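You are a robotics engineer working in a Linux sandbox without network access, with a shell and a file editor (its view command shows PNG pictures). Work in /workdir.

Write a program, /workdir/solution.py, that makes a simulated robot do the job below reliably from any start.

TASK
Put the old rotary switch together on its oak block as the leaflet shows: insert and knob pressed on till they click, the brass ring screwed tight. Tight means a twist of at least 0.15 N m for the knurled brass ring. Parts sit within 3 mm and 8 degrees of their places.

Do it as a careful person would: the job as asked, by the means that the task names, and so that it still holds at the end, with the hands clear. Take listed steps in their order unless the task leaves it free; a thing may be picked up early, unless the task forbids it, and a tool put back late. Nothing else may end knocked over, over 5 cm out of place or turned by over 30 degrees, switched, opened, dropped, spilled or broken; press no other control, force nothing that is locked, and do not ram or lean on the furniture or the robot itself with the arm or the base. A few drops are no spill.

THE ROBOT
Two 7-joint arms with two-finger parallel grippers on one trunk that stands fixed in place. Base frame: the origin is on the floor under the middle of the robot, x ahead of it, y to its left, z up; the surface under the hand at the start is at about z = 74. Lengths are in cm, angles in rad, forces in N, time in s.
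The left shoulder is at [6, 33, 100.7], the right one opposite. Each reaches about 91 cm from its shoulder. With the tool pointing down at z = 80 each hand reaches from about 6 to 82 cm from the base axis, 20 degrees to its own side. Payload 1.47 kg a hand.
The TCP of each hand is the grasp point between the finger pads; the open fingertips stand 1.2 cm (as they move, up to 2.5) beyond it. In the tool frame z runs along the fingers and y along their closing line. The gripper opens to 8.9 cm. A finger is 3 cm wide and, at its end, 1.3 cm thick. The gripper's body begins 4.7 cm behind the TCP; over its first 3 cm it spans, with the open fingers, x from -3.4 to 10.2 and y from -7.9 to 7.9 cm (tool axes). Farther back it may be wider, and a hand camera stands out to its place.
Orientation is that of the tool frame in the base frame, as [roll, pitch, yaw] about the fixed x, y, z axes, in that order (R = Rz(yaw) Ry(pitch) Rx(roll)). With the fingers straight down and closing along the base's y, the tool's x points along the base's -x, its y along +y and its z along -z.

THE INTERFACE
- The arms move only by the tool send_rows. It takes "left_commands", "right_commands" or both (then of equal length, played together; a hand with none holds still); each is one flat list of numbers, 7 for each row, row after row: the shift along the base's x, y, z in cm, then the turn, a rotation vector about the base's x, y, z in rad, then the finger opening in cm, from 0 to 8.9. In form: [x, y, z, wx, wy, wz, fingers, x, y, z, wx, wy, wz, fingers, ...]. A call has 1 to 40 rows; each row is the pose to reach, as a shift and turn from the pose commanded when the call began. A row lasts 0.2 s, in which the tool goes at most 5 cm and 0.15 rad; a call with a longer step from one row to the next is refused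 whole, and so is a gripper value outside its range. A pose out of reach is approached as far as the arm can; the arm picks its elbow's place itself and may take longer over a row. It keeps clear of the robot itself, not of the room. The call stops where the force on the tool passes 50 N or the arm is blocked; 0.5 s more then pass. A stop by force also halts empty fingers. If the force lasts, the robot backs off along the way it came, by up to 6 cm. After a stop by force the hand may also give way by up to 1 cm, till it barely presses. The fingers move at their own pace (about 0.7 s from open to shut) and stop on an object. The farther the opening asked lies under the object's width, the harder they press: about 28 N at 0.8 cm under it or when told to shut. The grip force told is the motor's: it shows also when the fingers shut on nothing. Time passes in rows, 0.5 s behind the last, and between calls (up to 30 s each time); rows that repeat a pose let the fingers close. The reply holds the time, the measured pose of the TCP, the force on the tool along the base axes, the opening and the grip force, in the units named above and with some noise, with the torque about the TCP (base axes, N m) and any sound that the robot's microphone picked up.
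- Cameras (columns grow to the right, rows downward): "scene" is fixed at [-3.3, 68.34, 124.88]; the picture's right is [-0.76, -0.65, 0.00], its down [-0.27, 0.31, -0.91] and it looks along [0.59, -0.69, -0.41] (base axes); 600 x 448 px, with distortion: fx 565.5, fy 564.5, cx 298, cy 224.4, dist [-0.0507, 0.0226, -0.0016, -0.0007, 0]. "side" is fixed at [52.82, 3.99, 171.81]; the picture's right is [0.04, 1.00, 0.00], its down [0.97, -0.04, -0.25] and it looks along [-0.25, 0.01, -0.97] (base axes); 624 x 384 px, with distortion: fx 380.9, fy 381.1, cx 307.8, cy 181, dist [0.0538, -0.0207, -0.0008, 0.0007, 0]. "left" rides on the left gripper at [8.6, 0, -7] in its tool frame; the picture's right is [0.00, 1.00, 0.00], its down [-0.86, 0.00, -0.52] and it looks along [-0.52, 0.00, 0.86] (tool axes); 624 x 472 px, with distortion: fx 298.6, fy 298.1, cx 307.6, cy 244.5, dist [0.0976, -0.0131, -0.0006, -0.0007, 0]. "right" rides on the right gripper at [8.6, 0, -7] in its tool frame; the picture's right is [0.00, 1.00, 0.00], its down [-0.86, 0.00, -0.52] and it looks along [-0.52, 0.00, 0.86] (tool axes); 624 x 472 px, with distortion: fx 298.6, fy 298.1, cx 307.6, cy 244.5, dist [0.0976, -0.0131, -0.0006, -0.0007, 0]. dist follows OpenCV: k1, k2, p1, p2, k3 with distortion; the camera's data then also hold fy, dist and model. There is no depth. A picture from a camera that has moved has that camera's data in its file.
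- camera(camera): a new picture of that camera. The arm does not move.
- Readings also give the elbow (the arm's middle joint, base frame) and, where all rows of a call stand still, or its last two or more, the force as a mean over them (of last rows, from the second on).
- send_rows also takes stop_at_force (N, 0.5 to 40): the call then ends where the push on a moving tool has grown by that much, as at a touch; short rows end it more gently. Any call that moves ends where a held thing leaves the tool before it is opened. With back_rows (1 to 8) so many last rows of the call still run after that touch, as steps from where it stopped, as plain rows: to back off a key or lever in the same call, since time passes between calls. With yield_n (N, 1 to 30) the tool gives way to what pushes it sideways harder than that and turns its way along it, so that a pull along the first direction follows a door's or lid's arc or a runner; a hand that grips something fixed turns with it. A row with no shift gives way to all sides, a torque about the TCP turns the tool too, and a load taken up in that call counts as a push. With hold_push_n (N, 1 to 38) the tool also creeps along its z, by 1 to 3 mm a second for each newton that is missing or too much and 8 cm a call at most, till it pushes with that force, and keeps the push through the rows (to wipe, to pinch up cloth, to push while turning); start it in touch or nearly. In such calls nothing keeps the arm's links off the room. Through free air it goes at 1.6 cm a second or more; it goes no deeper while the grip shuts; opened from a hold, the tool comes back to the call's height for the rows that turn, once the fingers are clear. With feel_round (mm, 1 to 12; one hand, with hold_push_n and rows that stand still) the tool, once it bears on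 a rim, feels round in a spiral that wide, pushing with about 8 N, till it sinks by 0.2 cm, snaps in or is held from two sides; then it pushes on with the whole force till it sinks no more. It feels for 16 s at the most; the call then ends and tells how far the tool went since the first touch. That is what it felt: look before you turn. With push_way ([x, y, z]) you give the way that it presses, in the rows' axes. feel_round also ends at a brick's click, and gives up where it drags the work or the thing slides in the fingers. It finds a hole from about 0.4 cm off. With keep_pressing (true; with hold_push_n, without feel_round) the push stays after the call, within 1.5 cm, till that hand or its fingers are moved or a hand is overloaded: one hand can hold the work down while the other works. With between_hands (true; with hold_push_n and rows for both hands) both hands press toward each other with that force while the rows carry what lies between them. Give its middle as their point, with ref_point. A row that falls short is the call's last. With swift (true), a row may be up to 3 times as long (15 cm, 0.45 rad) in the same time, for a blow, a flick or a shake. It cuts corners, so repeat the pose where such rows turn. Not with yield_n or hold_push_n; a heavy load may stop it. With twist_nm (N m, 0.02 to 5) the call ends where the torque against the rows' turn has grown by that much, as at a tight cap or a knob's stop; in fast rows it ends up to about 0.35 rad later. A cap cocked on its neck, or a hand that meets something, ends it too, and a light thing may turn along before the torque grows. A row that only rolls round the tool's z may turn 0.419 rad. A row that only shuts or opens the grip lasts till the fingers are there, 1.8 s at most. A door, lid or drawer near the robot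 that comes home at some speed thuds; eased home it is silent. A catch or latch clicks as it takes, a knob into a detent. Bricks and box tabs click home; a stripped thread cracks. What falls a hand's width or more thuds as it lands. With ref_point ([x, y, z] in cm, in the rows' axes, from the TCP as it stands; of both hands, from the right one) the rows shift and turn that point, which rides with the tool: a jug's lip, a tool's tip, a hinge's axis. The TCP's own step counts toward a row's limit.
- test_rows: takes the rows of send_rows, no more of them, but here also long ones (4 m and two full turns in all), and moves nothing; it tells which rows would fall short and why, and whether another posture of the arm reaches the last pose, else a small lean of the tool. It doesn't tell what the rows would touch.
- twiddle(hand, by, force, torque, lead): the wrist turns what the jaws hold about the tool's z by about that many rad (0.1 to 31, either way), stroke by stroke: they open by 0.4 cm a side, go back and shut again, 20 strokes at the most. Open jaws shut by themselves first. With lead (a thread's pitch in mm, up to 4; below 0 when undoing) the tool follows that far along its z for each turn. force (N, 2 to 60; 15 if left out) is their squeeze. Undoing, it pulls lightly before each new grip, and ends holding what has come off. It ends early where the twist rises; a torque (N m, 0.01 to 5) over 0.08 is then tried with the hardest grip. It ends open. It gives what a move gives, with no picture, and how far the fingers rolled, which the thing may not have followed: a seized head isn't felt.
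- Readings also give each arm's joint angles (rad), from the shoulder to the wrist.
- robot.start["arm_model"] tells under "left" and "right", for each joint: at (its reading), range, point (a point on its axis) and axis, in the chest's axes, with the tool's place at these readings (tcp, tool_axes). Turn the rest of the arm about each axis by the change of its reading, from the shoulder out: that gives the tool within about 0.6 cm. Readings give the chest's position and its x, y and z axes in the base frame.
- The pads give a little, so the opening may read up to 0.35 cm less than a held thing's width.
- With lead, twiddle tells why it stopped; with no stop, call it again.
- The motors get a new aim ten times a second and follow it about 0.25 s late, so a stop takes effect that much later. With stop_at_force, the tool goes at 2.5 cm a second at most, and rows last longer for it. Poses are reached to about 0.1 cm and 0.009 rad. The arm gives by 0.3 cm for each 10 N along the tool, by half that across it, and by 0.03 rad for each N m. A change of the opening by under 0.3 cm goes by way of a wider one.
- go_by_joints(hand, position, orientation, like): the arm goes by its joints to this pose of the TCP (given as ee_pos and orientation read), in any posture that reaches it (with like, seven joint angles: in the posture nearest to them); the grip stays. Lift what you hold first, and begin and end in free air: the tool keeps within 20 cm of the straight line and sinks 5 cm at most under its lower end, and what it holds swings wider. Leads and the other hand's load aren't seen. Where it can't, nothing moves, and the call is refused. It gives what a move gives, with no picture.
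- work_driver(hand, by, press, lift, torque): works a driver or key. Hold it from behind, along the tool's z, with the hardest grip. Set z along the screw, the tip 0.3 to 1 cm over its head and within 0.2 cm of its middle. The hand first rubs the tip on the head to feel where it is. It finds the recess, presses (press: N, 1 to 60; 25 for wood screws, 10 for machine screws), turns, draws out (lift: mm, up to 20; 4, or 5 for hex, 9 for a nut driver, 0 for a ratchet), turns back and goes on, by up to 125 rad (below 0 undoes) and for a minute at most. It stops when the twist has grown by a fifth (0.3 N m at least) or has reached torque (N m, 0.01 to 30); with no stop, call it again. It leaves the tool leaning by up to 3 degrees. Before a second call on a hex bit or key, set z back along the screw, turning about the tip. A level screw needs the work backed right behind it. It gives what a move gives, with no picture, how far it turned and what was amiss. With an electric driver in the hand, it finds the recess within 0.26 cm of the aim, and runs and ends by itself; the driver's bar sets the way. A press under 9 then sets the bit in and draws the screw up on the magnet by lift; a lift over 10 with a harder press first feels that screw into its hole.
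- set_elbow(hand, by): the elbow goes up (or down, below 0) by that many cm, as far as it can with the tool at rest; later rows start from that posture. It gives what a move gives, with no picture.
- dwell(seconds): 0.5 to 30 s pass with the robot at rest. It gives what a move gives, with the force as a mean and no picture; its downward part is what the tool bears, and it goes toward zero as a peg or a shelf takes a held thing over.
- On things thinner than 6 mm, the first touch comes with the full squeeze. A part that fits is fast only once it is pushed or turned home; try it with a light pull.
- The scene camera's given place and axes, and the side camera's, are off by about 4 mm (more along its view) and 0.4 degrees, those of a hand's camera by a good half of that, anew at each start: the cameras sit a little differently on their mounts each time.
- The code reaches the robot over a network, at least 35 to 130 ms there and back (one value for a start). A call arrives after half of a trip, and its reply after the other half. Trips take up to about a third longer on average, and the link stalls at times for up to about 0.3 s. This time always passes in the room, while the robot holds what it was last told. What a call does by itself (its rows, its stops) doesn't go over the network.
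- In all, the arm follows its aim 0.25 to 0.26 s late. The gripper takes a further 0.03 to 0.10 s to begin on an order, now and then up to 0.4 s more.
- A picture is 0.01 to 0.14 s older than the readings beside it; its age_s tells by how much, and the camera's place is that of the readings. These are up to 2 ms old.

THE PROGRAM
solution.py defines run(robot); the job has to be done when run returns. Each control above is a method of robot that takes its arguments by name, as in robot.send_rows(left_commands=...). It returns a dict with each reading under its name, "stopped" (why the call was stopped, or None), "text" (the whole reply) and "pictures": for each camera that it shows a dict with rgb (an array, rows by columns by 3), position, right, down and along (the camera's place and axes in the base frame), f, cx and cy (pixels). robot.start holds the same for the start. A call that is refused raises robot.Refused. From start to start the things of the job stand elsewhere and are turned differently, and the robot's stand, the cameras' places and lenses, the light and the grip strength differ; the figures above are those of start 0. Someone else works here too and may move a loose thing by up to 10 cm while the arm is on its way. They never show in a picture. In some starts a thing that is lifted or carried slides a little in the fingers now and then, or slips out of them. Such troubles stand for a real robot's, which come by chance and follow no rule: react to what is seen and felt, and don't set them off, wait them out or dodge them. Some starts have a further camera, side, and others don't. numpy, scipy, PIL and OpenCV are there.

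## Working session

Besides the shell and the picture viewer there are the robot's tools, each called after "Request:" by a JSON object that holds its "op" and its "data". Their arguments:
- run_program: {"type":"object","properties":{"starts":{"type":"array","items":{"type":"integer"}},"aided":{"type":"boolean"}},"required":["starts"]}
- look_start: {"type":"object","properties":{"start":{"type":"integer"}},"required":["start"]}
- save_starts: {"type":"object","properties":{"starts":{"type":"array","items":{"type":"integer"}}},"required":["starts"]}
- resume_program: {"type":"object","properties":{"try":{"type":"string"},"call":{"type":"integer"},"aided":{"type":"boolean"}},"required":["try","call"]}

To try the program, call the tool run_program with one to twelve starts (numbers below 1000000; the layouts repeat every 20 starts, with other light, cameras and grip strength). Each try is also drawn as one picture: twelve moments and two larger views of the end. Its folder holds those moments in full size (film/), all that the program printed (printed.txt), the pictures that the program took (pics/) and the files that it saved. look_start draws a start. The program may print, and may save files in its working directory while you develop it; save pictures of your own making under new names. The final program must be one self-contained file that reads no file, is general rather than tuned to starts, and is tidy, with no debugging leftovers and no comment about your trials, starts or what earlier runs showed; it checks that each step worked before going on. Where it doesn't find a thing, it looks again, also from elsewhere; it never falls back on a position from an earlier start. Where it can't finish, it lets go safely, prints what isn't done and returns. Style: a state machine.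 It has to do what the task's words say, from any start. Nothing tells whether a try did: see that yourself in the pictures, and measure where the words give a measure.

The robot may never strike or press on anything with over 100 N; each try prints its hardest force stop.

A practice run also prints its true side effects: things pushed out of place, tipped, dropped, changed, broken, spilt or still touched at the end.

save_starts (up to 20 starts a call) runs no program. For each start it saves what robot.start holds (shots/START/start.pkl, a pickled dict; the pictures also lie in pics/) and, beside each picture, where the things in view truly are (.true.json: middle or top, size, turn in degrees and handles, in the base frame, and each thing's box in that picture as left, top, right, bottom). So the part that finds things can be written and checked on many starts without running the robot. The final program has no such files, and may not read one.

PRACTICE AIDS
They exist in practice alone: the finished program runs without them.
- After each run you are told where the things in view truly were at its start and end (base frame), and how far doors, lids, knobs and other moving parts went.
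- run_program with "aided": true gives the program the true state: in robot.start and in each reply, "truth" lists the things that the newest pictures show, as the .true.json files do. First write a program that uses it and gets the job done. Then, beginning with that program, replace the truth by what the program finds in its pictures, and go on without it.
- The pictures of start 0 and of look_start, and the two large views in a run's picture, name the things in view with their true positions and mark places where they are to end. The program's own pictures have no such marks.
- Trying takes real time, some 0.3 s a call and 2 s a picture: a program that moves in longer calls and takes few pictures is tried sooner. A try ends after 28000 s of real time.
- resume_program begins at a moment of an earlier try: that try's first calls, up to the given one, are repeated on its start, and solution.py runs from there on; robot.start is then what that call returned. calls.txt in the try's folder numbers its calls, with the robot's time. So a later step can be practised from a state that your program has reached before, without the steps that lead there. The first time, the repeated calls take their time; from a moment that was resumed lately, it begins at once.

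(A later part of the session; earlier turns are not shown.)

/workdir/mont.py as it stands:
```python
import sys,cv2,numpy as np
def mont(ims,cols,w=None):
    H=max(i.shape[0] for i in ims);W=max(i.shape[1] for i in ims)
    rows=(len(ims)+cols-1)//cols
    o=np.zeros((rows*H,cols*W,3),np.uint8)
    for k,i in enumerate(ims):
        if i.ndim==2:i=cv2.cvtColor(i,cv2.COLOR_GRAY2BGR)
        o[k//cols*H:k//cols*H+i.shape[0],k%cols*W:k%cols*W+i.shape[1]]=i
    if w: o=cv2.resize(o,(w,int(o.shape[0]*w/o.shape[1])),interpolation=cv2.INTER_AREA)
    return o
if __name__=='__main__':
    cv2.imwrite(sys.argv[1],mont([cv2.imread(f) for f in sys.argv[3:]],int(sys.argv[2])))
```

View /workdir/tmp/m1.png

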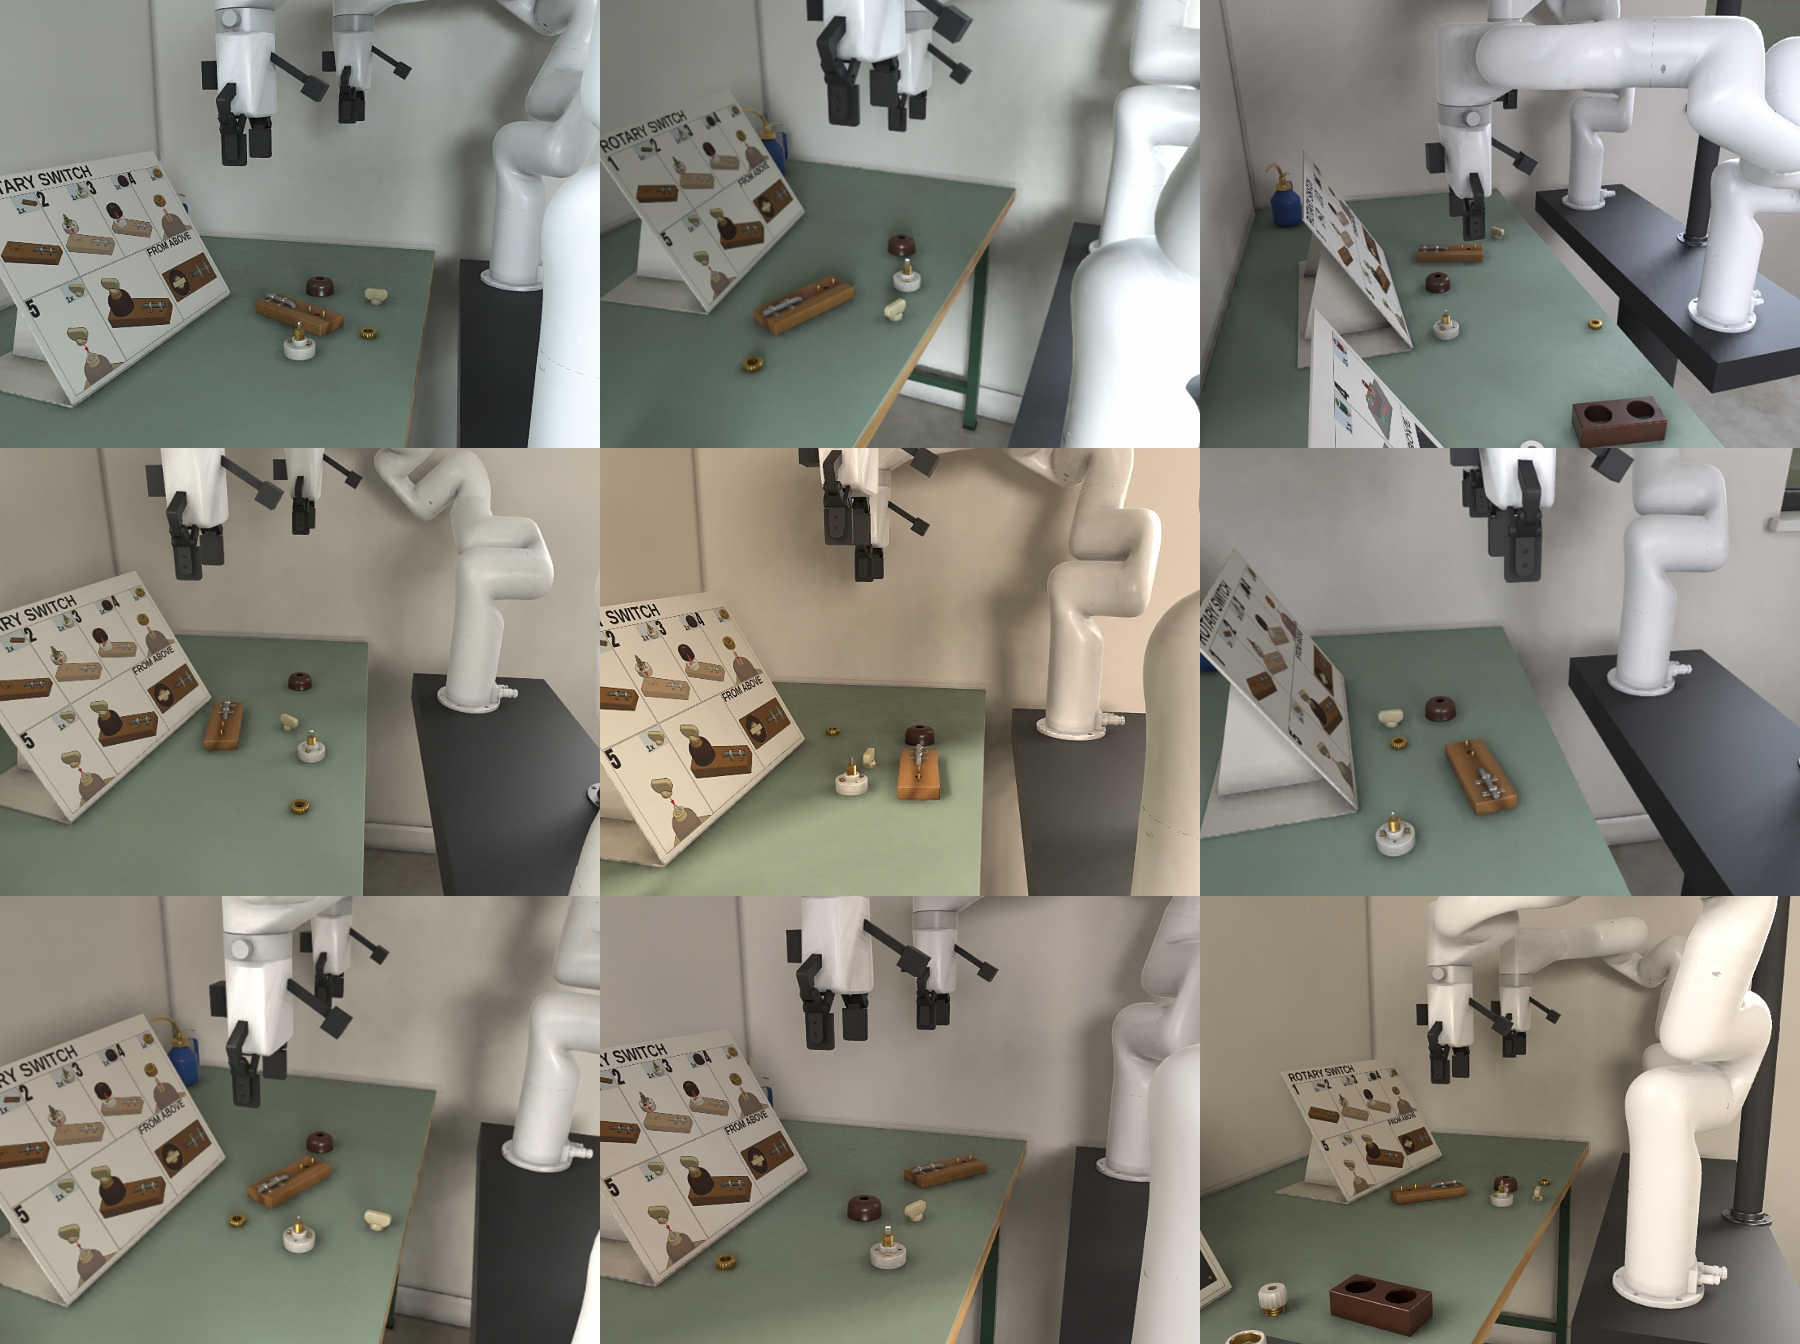

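View /workdir/tmp/m2.png

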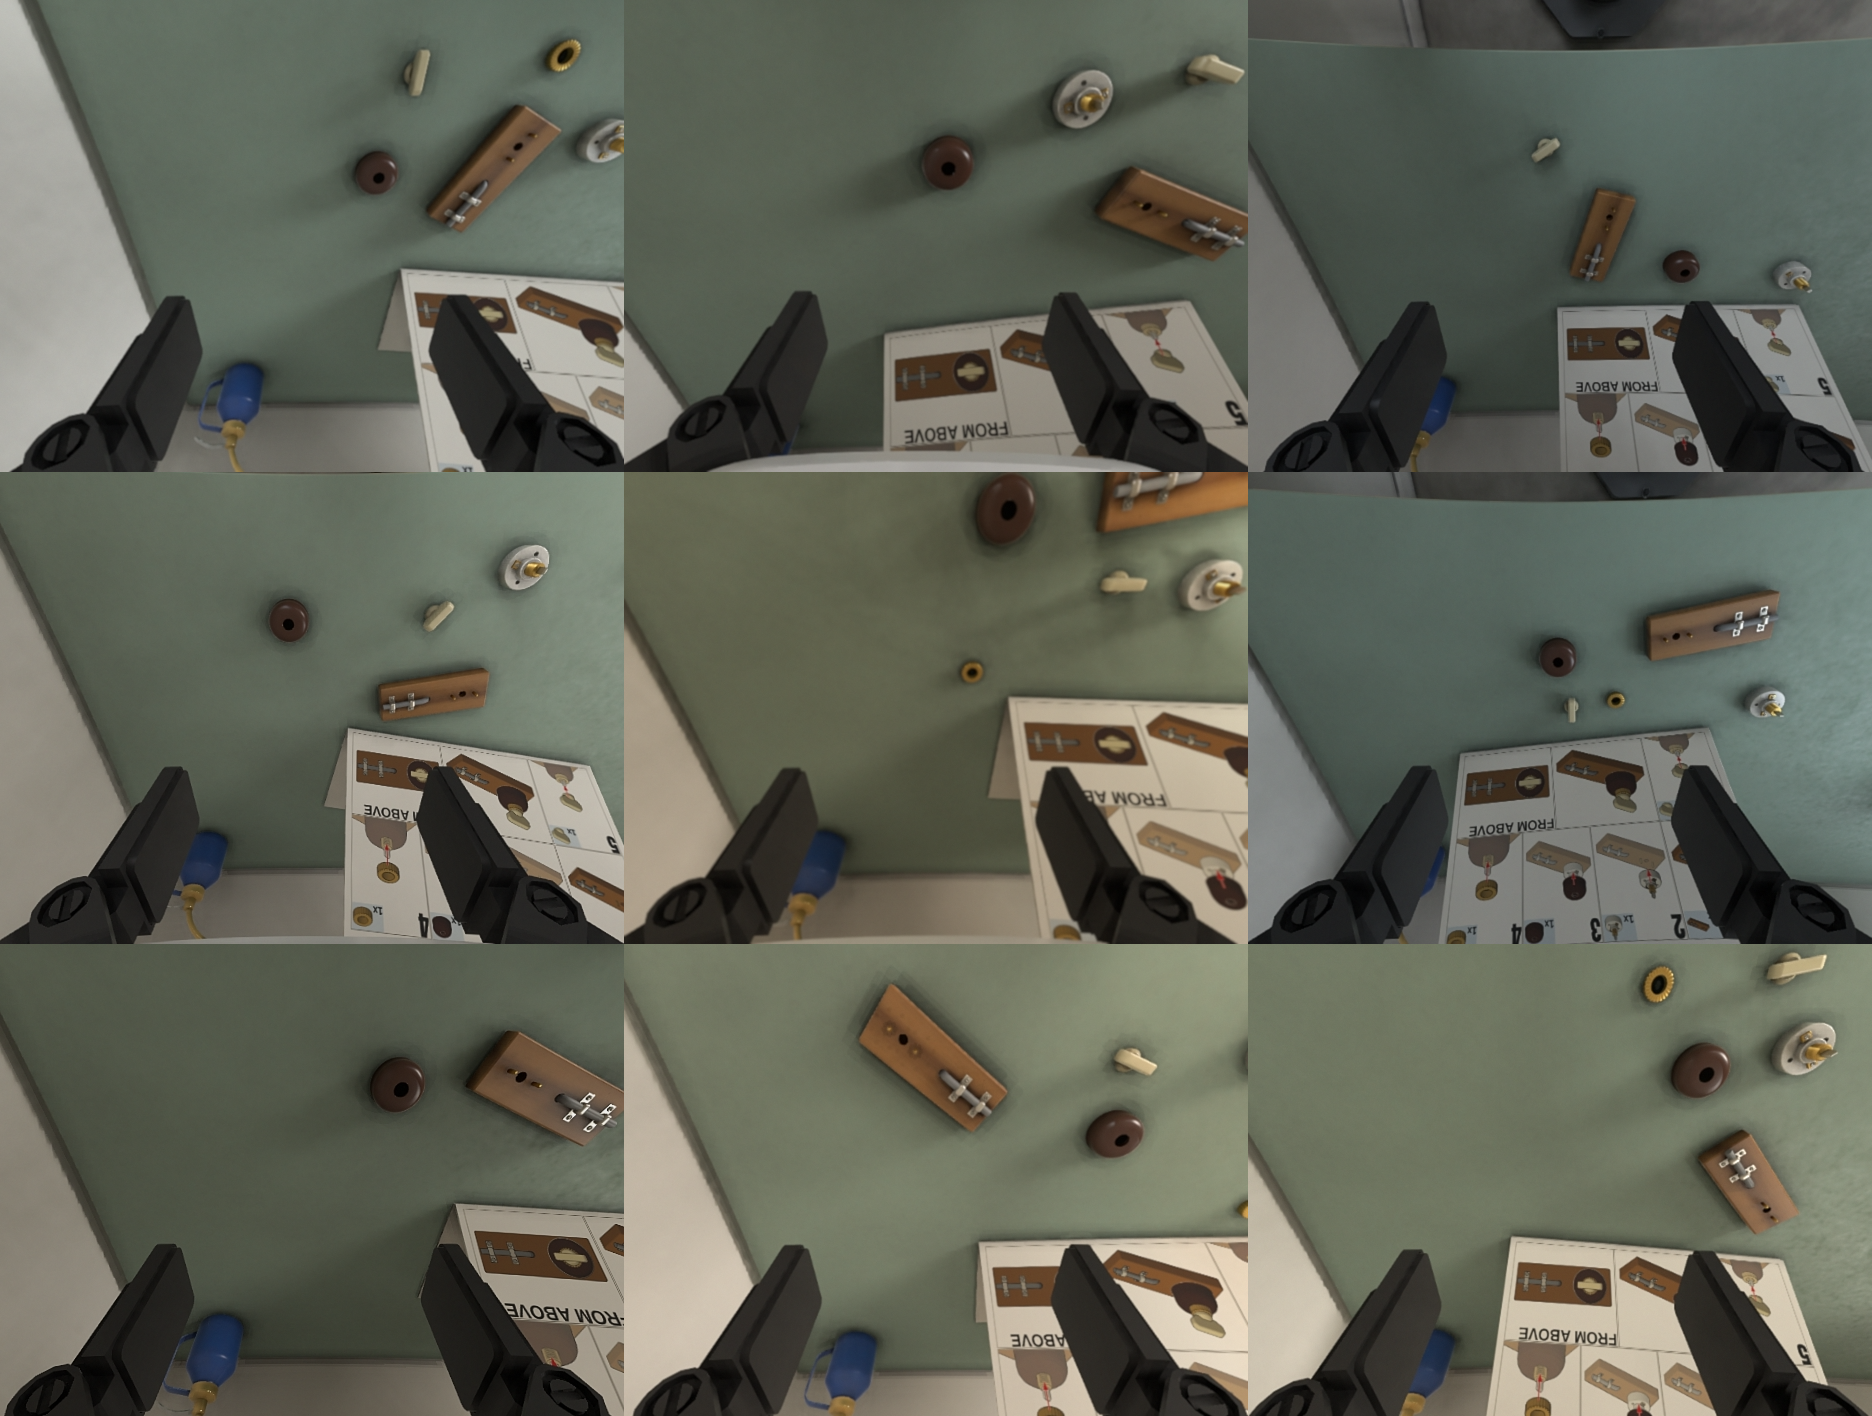

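```bash
cd /workdir; cat > lib0.py <<'E'
import numpy as np, cv2, pickle, json
from scipy.spatial.transform import Rotation as Rot
def Rz(a): return Rot.from_euler('z',a).as_matrix()
def Ry(a): return Rot.from_euler('y',a).as_matrix()
def Rx(a): return Rot.from_euler('x',a).as_matrix()
DOWN=np.diag([-1.,1,-1])
class Arm:
    def __init__(s,robot,hand):
        s.r=robot;s.h=hand;s.last=robot.start;s.sync(robot.start);s.g=min(8.9,robot.start[hand+'_opening'])
    def sync(s,r):
        s.last=r
        s.p=np.array(r[s.h+'_ee_pos']);s.R=Rot.from_euler('xyz',r[s.h+'_orientation']).as_matrix()
    def go(s,p=None,R=None,g=None,step=4.,rstep=.14,hold=1,**kw):
        p=s.p if p is None else np.array(p,float);R=s.R if R is None else R;g=s.g if g is None else g
        d=p-s.p;w=Rot.from_matrix(R@s.R.T).as_rotvec()
        n=int(max(1,np.ceil(np.linalg.norm(d)/step),np.ceil(np.linalg.norm(w)/rstep)))
        rows=[]
        for i in list(range(1,n+1))+[n]*hold: rows+=[*map(float,d*i/n),*map(float,w*i/n),float(g)]
        r=s.r.send_rows(**{s.h+'_commands':rows},**kw);s.g=g
        if r['stopped']: s.sync(r);print('stopped',r['stopped'])
        else: s.p=p;s.R=R;s.last=r
        return r
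    def pic(s,name,cam=None):
        r=s.r.camera(camera=cam or s.h)
        pc=r['pictures'][cam or s.h]
        cv2.imwrite(name+'.png',pc['rgb'][...,::-1])
        pickle.dump({k:v for k,v in r.items() if k not in('left','right','scene','side')},open(name+'.pkl','wb'))
        return r
def truth(r):
    t=r['truth']
    return t
E
cat lib0.py > solution.py; cat >> solution.py <<'E'
def run(robot):
    print(robot.start['truth'])
    L=Arm(robot,'left');A=Arm(robot,'right')
    r=L.go([30,45,110])
    print(r.keys(),r['text'],r['pictures'].keys())
    A.go([48,8,100],Ry(-0.45)@DOWN);A.pic('leaf0')
    A.go([53,18,101],Ry(-0.45)@DOWN);A.pic('leaf1')
    A.go([55,4,101],Ry(-0.45)@DOWN);A.pic('leaf2')
    A.go([50,18,91],Ry(-0.45)@DOWN);A.pic('leaf3')
    A.go([52,2,91],Ry(-0.45)@DOWN);A.pic('leaf4')
    A.go([40,2,95],DOWN)
    for n,c,z in [('block',[35.3,8.5],82),('insert',[27,9.2],82),('ring',[42.3,6.8],80),('cover',[47,-7],80),('knob',[46.7,-18.6],80)]:
        A.go([c[0]+2,c[1],z+3],DOWN)
        A.go([c[0]+2,c[1],z],DOWN);r=A.pic(n+'0')
        A.go([c[0]+8,c[1],z+2],DOWN);r=A.pic(n+'1')
    print(r['text'],r['truth'])
E
```

```text
(no output)
```

Request:
{"op": "run_program", "data": {"starts": [0], "aided": true}}

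```text
start 0: the program ran to its end; ended at 35 s after 37 calls; force stops 0; side effects: none; picture: runs/002_start0/film.png
truly, at the start (base frame, cm): oak switch block middle [35.3, 6.5, 75.5], turned -89.0 degrees; round switch cover middle [47.0, -7.0, 75.3], turned -103.0 degrees; porcelain switch insert middle [27.0, 9.2, 76.4], turned 18.0 degrees; knurled brass ring middle [42.3, 6.8, 74.4], turned -22.0 degrees; cream wing knob middle [46.7, -18.6, 75.2], turned 126.0 degrees; switch leaflet middle [70.2, 11.7, 87.3], turned -81.0 degrees
truly, at the end (base frame, cm): oak switch block middle [35.3, 6.5, 75.5], turned -89.0 degrees; round switch cover middle [47.0, -7.0, 75.3], turned -103.0 degrees; porcelain switch insert middle [27.0, 9.2, 76.4], turned 18.0 degrees; knurled brass ring middle [42.3, 6.8, 74.4], turned -22.0 degrees; cream wing knob middle [46.7, -18.6, 75.2], turned 126.0 degrees; switch leaflet middle [70.2, 11.7, 87.3], turned -81.0 degrees; two-hole fuse cover middle [35.0, 56.0, 75.8], turned -8.0 degrees; oil can middle [85.0, -36.9, 83.3], turned -100.0 degrees; porcelain fuse cap middle [49.0, 59.0, 75.6], turned 90.0 degrees
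_ee_pos', 'left_orientation', 'left_contact_force', 'left_wrist_torque', 'left_opening', 'left_grip_force', 'left_joint angles', 'left_elbow', 'right_ee_pos', 'right_orientation', 'right_contact_force', 'right_wrist_torque', 'right_opening', 'right_grip_force', 'right_joint angles', 'right_elbow', "left joints allow a turn about the tool's z of", 'chest position', 'chest axes', 'truth', 'pictures']) time: 2.5
left_ee_pos: [29.91, 44.93, 109.69]
left_orientation: [-3.14, 0.0, -3.14]
left_contact_force: [0.1, 0.1, -0.2]
left_wrist_torque: [-0.04, 0.01, 0.0]
left_opening: 8.85
left_grip_force: 0.1
left_joint angles: [0.747, -1.04, -0.614, 2.222, -0.538, 1.827, -2.887]
left_elbow: [-8.92, 51.29, 118.92]
right_ee_pos: [37.43, -11.47, 107.03]
right_orientation: [-3.141, 0.0, -3.14]
right_contact_force: [0.5, 0.2, 0.1]
right_wrist_torque: [0.01, -0.03, 0.02]
right_opening: 8.86
right_grip_force: 0.1
right_joint angles: [0.831, -0.339, -0.192, 2.079, -0.065, 1.396, -2.482]
right_elbow: [3.44, -37.31, 129.91]
left joints allow a turn about the tool's z of: [1.047, -6.283]
chest position: [-0.0, 0.0, 100.7]
chest axes: [[1.0, 0.0001, 0.0], [-0.0001, 1.0, 0.0001], [0.0, -0.0001, 1.0]] dict_keys([])
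taken [{'name': 'oak switch block', 'centre': [35.3, 6.5, 75.5], 'size': [15.4, 5.8, 3.1], 'yaw': -89.0, 'tilt': 0, 'foot_top_z': [74.0, 77.1]}, {'name': 'round switch cover', 'centre': [47.0, -7.0, 75.3], 'size': [5.4, 5.4, 2.7], 'yaw': -103.0, 'tilt': 0, 'foot_top_z': [74.0, 76.7]}, {'name': 'porcelain switch insert', 'centre': [27.0, 9.2, 76.4], 'size': [4.6, 4.6, 4.9], 'yaw': 18.0, 'tilt': 0, 'foot_top_z': [74.0, 78.9]}, {'name': 'knurled brass ring', 'centre': [42.3, 6.8, 74.4], 'size': [2.6, 2.6, 0.9], 'yaw': -22.0, 'tilt': 0, 'foot_top_z': [74.0, 74.9]}, {'name': 'cream wing knob', 'centre': [46.7, -18.6, 75.2], 'size': [4.0, 2.2, 2.5], 'yaw': 126.0, 'tilt': 0, 'foot_top_z': [74.0, 76.5]}, {'name': 'switch leaflet', 'centre': [70.2, 11.7, 87.3], 'size': [42.0, 19.3, 26.5], 'yaw': -81.0, 'tilt': 0, 'foot_top_z': [74.0, 100.5]}, {'name': 'two-hole fuse cover', 'centre': [35.0, 56.0, 75.8], 'size': [12.2, 5.4, 3.6], 'yaw': -8.0, 'tilt': 0, 'foot_top_z': [74.0, 77.6]}, {'name': 'oil can', 'centre': [85.0, -36.9, 83.3], 'size': [18.6, 7.8, 18.6], 'yaw': -100.0, 'tilt': 0, 'foot_top_z': [74.0, 92.6], 'handles': [[83.4, -45.9, 80.0]]}, {'name': 'porcelain fuse cap', 'centre': [49.0, 59.0, 75.6], 'size': [3.4, 3.4, 3.3], 'yaw': 90.0, 'tilt': 0, 'foot_top_z': [74.0, 77.3]}]
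```

```bash
cd /workdir; ls -R runs/002_start0 | head -80; cat runs/002_start0/calls.txt | cut -c1-200 | head -20; tail -30 runs/002_start0/printed.txt | cut -c1-200
```

```text
runs/002_start0:
block0.pkl
block0.png
block1.pkl
block1.png
calls.txt
cover0.pkl
cover0.png
cover1.pkl
cover1.png
film
film.png
insert0.pkl
insert0.png
insert1.pkl
insert1.png
knob0.pkl
knob0.png
knob1.pkl
knob1.png
leaf0.pkl
leaf0.png
leaf1.pkl
leaf1.png
leaf2.pkl
leaf2.png
leaf3.pkl
leaf3.png
leaf4.pkl
leaf4.png
pics
printed.txt
ring0.pkl
ring0.png
ring1.pkl
ring1.png
solution.py

runs/002_start0/film:
00_0s.png
01_6s.png
02_6s.png
03_12s.png
04_18s.png
05_18s.png
06_24s.png
07_24s.png
08_29s.png
09_35s.png
10_35s.png
11_35s.png

runs/002_start0/pics:
000_left.json
000_left.png
000_right.json
000_right.png
000_scene.json
000_scene.png
000_side.json
000_side.png
003_right.json
003_right.png
006_right.json
006_right.png
008_right.json
008_right.png
010_right.json
010_right.png
013_right.json
013_right.png
017_right.json
017_right.png
020_right.json
020_right.png
023_right.json
023_right.png
025_right.json
025_right.png
029_right.json
1 2.5 s send_rows
2 4.5 s send_rows
3 4.6 s camera
4 6.2 s send_rows
5 6.4 s camera
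6 8.1 s send_rows
7 8.2 s camera
8 10.2 s send_rows
9 10.4 s camera
10 12.2 s send_rows
11 12.4 s camera
12 14.1 s send_rows
13 15.7 s send_rows
14 16.7 s send_rows
15 16.8 s camera
16 18.1 s send_rows
17 18.2 s camera
18 19.9 s send_rows
19 20.9 s send_rows
20 21.1 s camera
[{'name': 'oak switch block', 'centre': [35.3, 6.5, 75.5], 'size': [15.4, 5.8, 3.1], 'yaw': -89.0, 'tilt': 0, 'foot_top_z': [74.0, 77.1]}, {'name': 'round switch cover', 'centre': [47.0, -7.0, 75.3], 
dict_keys(['stopped', 'text', 'time', 'left_ee_pos', 'left_orientation', 'left_contact_force', 'left_wrist_torque', 'left_opening', 'left_grip_force', 'left_joint angles', 'left_elbow', 'right_ee_pos'
left_ee_pos: [29.91, 44.93, 109.69]
left_orientation: [-3.14, 0.0, -3.14]
left_contact_force: [0.1, 0.1, -0.2]
left_wrist_torque: [-0.04, 0.01, 0.0]
left_opening: 8.85
left_grip_force: 0.1
left_joint angles: [0.747, -1.04, -0.614, 2.222, -0.538, 1.827, -2.887]
left_elbow: [-8.92, 51.29, 118.92]
right_ee_pos: [37.43, -11.47, 107.03]
right_orientation: [-3.141, 0.0, -3.14]
right_contact_force: [0.5, 0.2, 0.1]
right_wrist_torque: [0.01, -0.03, 0.02]
right_opening: 8.86
right_grip_force: 0.1
right_joint angles: [0.831, -0.339, -0.192, 2.079, -0.065, 1.396, -2.482]
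right_elbow: [3.44, -37.31, 129.91]
left joints allow a turn about the tool's z of: [1.047, -6.283]
chest position: [-0.0, 0.0, 100.7]
chest axes: [[1.0, 0.0001, 0.0], [-0.0001, 1.0, 0.0001], [0.0, -0.0001, 1.0]] dict_keys([])
taken [{'name': 'oak switch block', 'centre': [35.3, 6.5, 75.5], 'size': [15.4, 5.8, 3.1], 'yaw': -89.0, 'tilt': 0, 'foot_top_z': [74.0, 77.1]}, {'name': 'round switch cover', 'centre': [47.0, -7.0, 7
```

```bash
cd /workdir; python3 -c "
import cv2
from mont import mont
d='runs/002_start0/'
cv2.imwrite('tmp/a.png',mont([cv2.resize(cv2.imread(d+f'leaf{i}.png')[::-1,::-1],None,fx=1.5,fy=1.5,interpolation=cv2.INTER_CUBIC) for i in (1,2,3,4)],2))
cv2.imwrite('tmp/b.png',mont([cv2.imread(d+f'{n}{i}.png') for n,i in [('block',0),('block',1),('insert',0),('insert',1),('ring',0),('cover',0),('cover',1),('knob',0),('knob',1)]],3))
"
```

```text
(no output)
```

View /workdir/tmp/a.png

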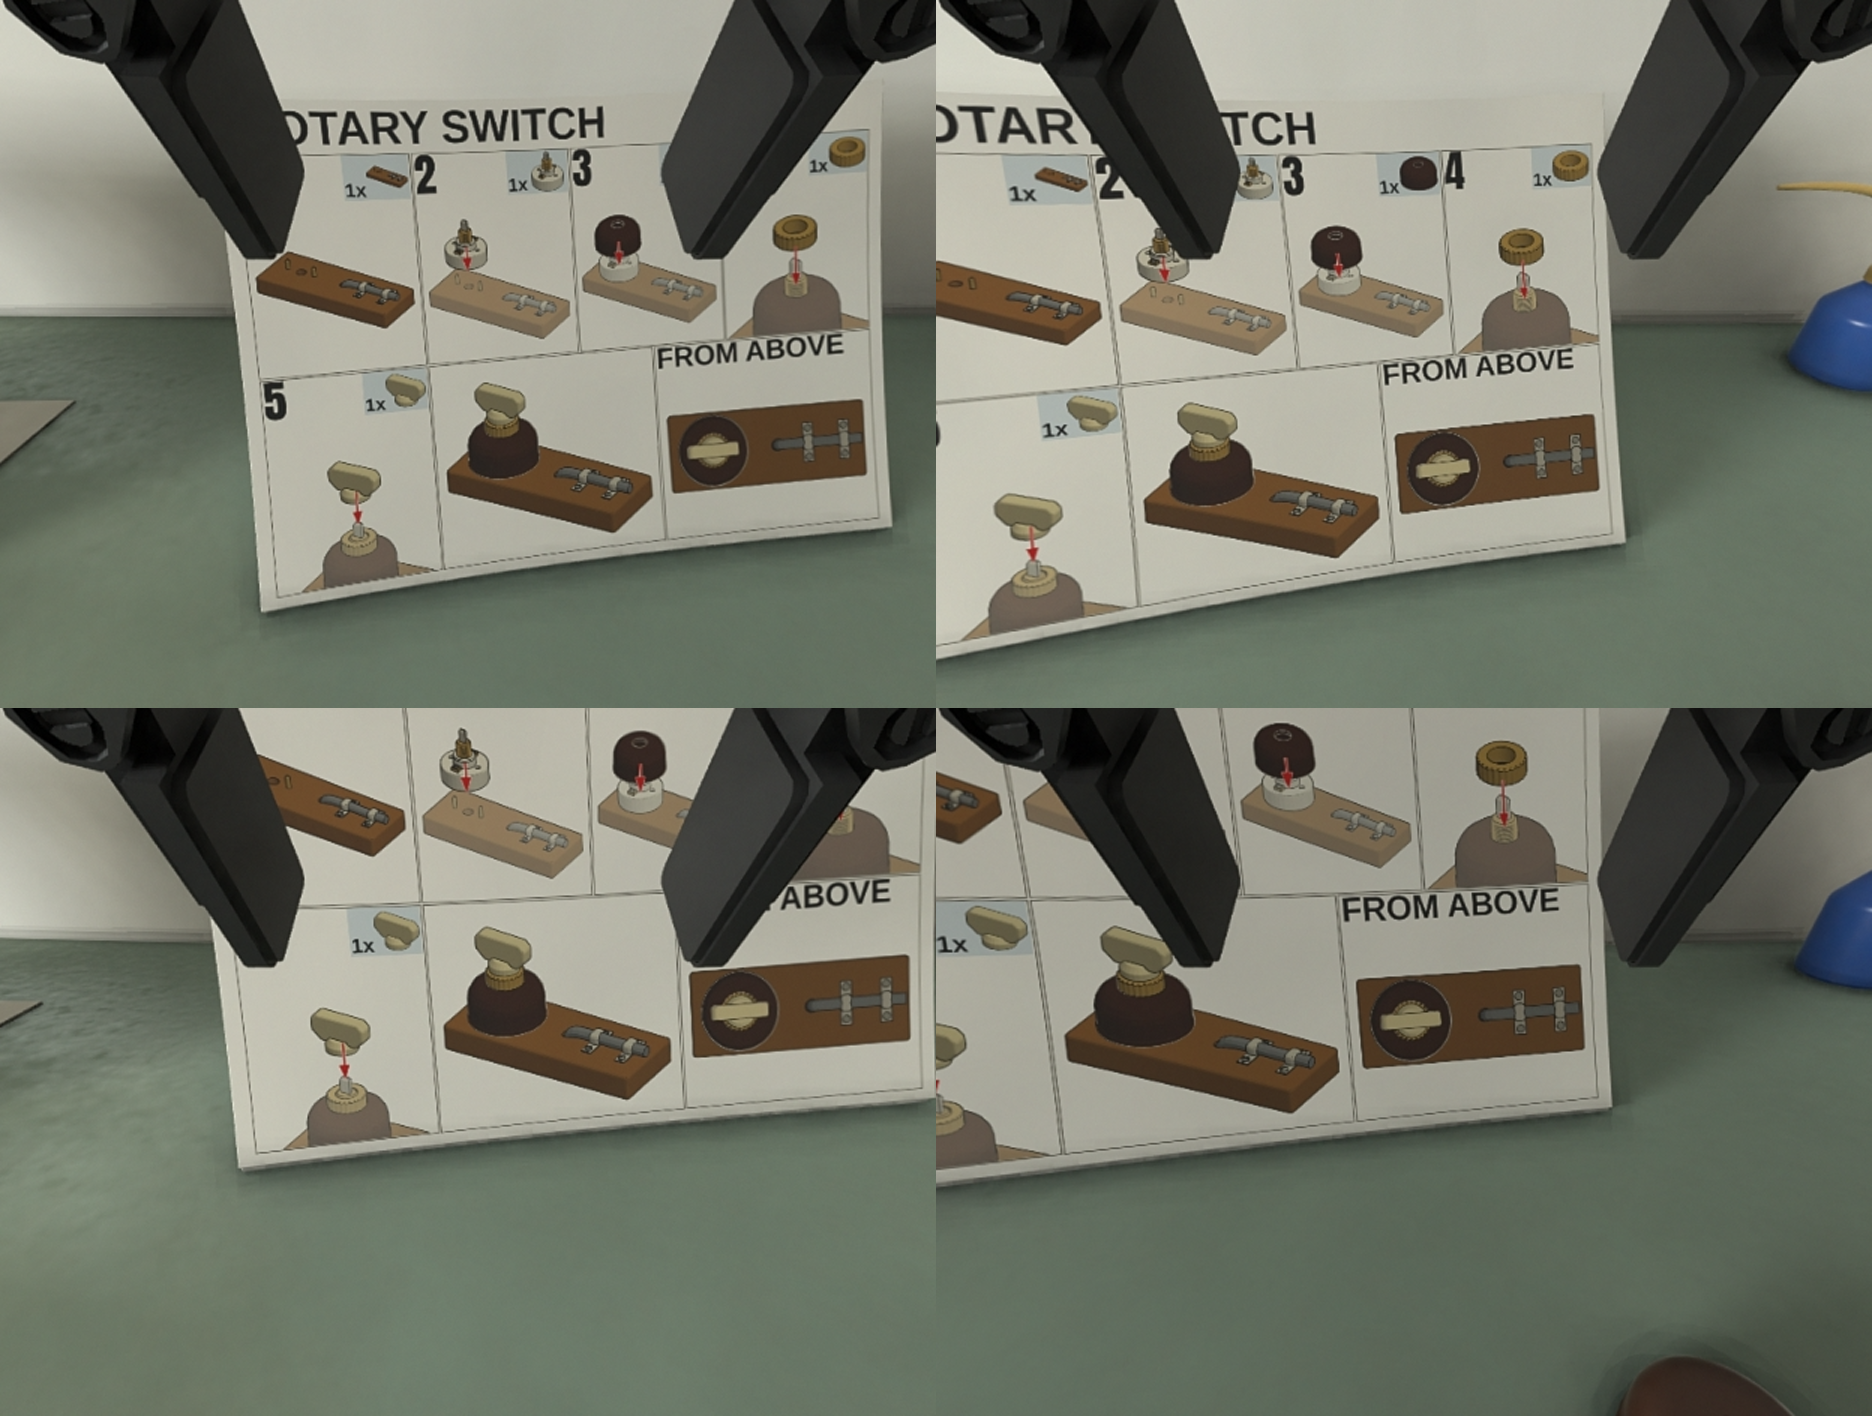

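View /workdir/tmp/b.png

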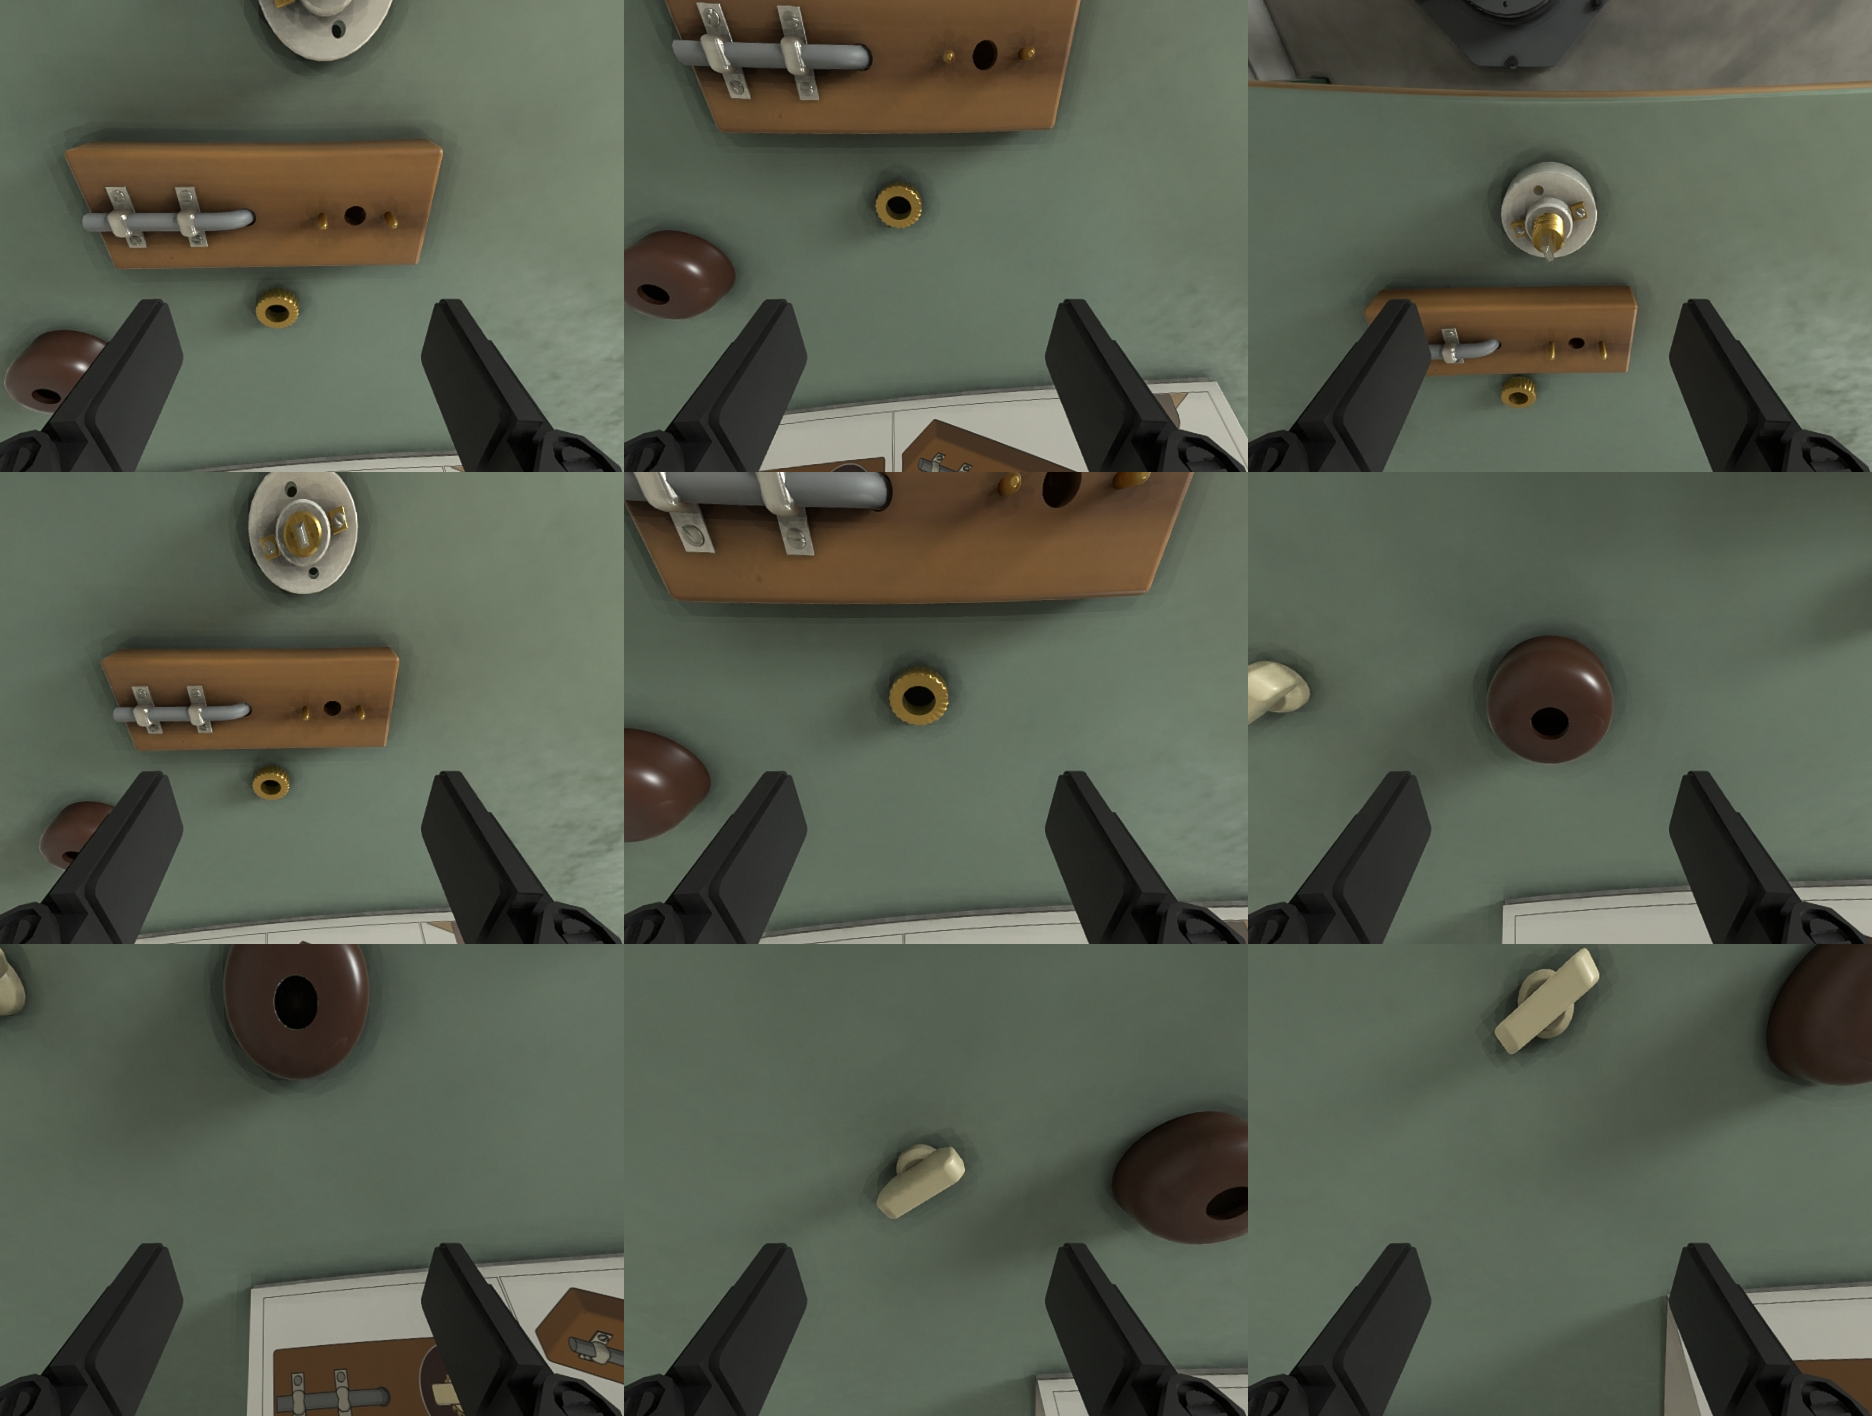

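```bash
cd /workdir; python3 -c "
import cv2
from mont import mont
d='runs/002_start0/'
def c(n,x,y,r=75,k=4): 
    i=cv2.imread(d+n+'.png'); i=cv2.copyMakeBorder(i,r,r,r,r,0)
    return cv2.resize(i[y:y+2*r,x:x+2*r],None,fx=k,fy=k,interpolation=cv2.INTER_CUBIC)
cv2.imwrite('tmp/a.png',mont([c('insert0',300,210),c('insert1',303,65),c('block0',355,215),c('ring0',295,225),c('knob0',297,235),c('knob1',300,60)],3))
"
```

```text
(no output)
```

View /workdir/tmp/a.png

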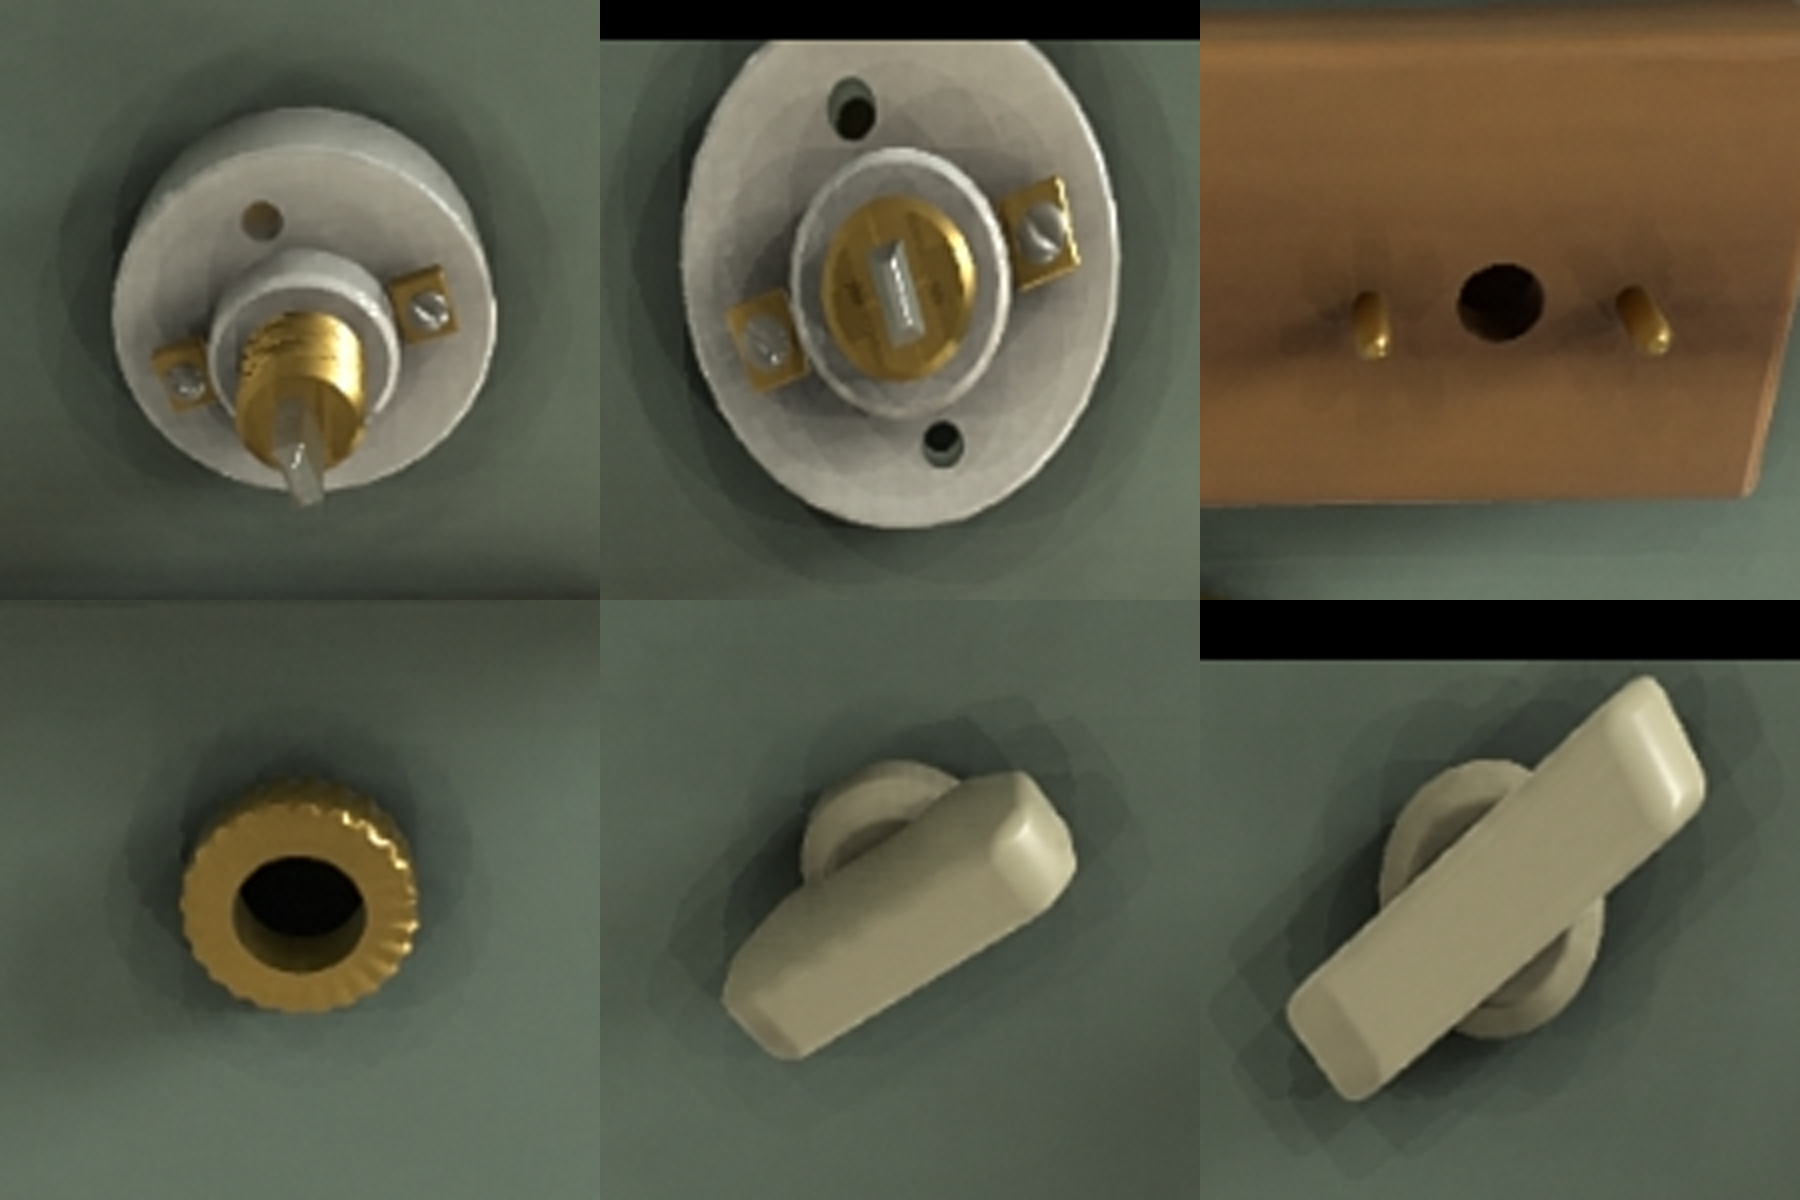

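```bash
cd /workdir; cat lib0.py > solution.py; cat >> solution.py <<'E'
def view(A,name,c,yaw,pitch,dist):
    # camera axis through c at dist; pitch>0 makes the camera look more level
    R=Rz(yaw)@Ry(-pitch)@DOWN
    p=np.array(c)-R@(np.array([8.6,0,-7])+dist*np.array([-.517,0,.856]))
    A.go(p,R,hold=3)
    r=A.pic(name)
    print(name,np.round(p,2),r['right_ee_pos'],np.round(Rot.from_matrix(Rot.from_euler('xyz',r['right_orientation']).as_matrix()@R.T).as_rotvec(),4),r['right_joint angles'])
def run(robot):
    L=Arm(robot,'left');A=Arm(robot,'right')
    r=L.go([30,45,110])
    for i in range(4):
        r=robot.dwell(seconds=0.5);print(r['left_ee_pos'],r['left_orientation'],r['left_contact_force'],r['left_wrist_torque'])
    A.go([40,2,95],DOWN)
    for n,c,d in [('block',[35.3,8.5,76],17),('insert',[27,9.2,76],17),('ring',[42.3,6.8,74.5],18),('cover',[47,-7,75.5],16),('knob',[46.7,-18.6,75],16)]:
        k=0
        for yaw,pitch,dd in [(-1.57,0,0),(-.8,-.4,0),(0,0,0),(0,.45,2),(.8,0,0),(1.57,-.4,0),(1.57,.45,2)]:
            view(A,f'{n}_{k}',c,yaw,pitch,d+dd);k+=1
        A.go(A.p+[0,0,5],Rz(0.3)@DOWN)
    A.go([45,-20,90],DOWN)
    for g in (8.9,7,5.4,4.6,3.5,2.6,1.0,0):
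        A.go(g=g,hold=4);r=A.pic(f'fing_{g}');print(g,r['right_opening'])
E
```

```text
(no output)
```

Request:
{"op": "run_program", "data": {"starts": [0], "aided": true}}

```text
start 0: the program crashed; ended at 13 s after 8 calls; force stops 0; side effects: none; picture: runs/003_start0/film.png
truly, at the start (base frame, cm): oak switch block middle [35.3, 6.5, 75.5], turned -89.0 degrees; round switch cover middle [47.0, -7.0, 75.3], turned -103.0 degrees; porcelain switch insert middle [27.0, 9.2, 76.4], turned 18.0 degrees; knurled brass ring middle [42.3, 6.8, 74.4], turned -22.0 degrees; cream wing knob middle [46.7, -18.6, 75.2], turned 126.0 degrees; switch leaflet middle [70.2, 11.7, 87.3], turned -81.0 degrees
truly, at the end (base frame, cm): oak switch block middle [35.3, 6.5, 75.5], turned -89.0 degrees; round switch cover middle [47.0, -7.0, 75.3], turned -103.0 degrees; porcelain switch insert middle [27.0, 9.2, 76.4], turned 18.0 degrees; knurled brass ring middle [42.3, 6.8, 74.4], turned -22.0 degrees; cream wing knob middle [46.7, -18.6, 75.2], turned 126.0 degrees; switch leaflet middle [70.2, 11.7, 87.3], turned -81.0 degrees; two-hole fuse cover middle [35.0, 56.0, 75.8], turned -8.0 degrees; porcelain fuse cap middle [49.0, 59.0, 75.6], turned 90.0 degrees
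[29.94, 44.9, 109.72] [3.142, 0.0, -3.14] [-0.4, -0.1, -0.5] [0.01, 0.03, 0.03]
[29.93, 44.9, 109.72] [3.142, 0.0, -3.14] [0.1, 0.5, -0.2] [0.03, 0.03, 0.03]
[29.94, 44.9, 109.72] [3.142, 0.0, -3.14] [0.0, 0.3, -0.7] [0.01, -0.02, -0.03]
[29.94, 44.9, 109.72] [3.142, 0.0, -3.14] [0.4, 0.2, -0.4] [0.03, -0.02, -0.01]
Traceback (most recent call last):
  File "solution.py", line 48, in run
    view(A,f'{n}_{k}',c,yaw,pitch,d+dd);k+=1
    ~~~~^^^^^^^^^^^^^^^^^^^^^^^^^^^^^^^
  File "solution.py", line 38, in view
    print(name,np.round(p,2),r['right_ee_pos'],np.round(Rot.from_matrix(Rot.from_euler('xyz',r['right_orientation']).as_matrix()@R.T).as_rotvec(),4),r['right_joint angles'])
                             ~^^^^^^^^^^^^^^^^
KeyError: 'right_ee_pos'
```

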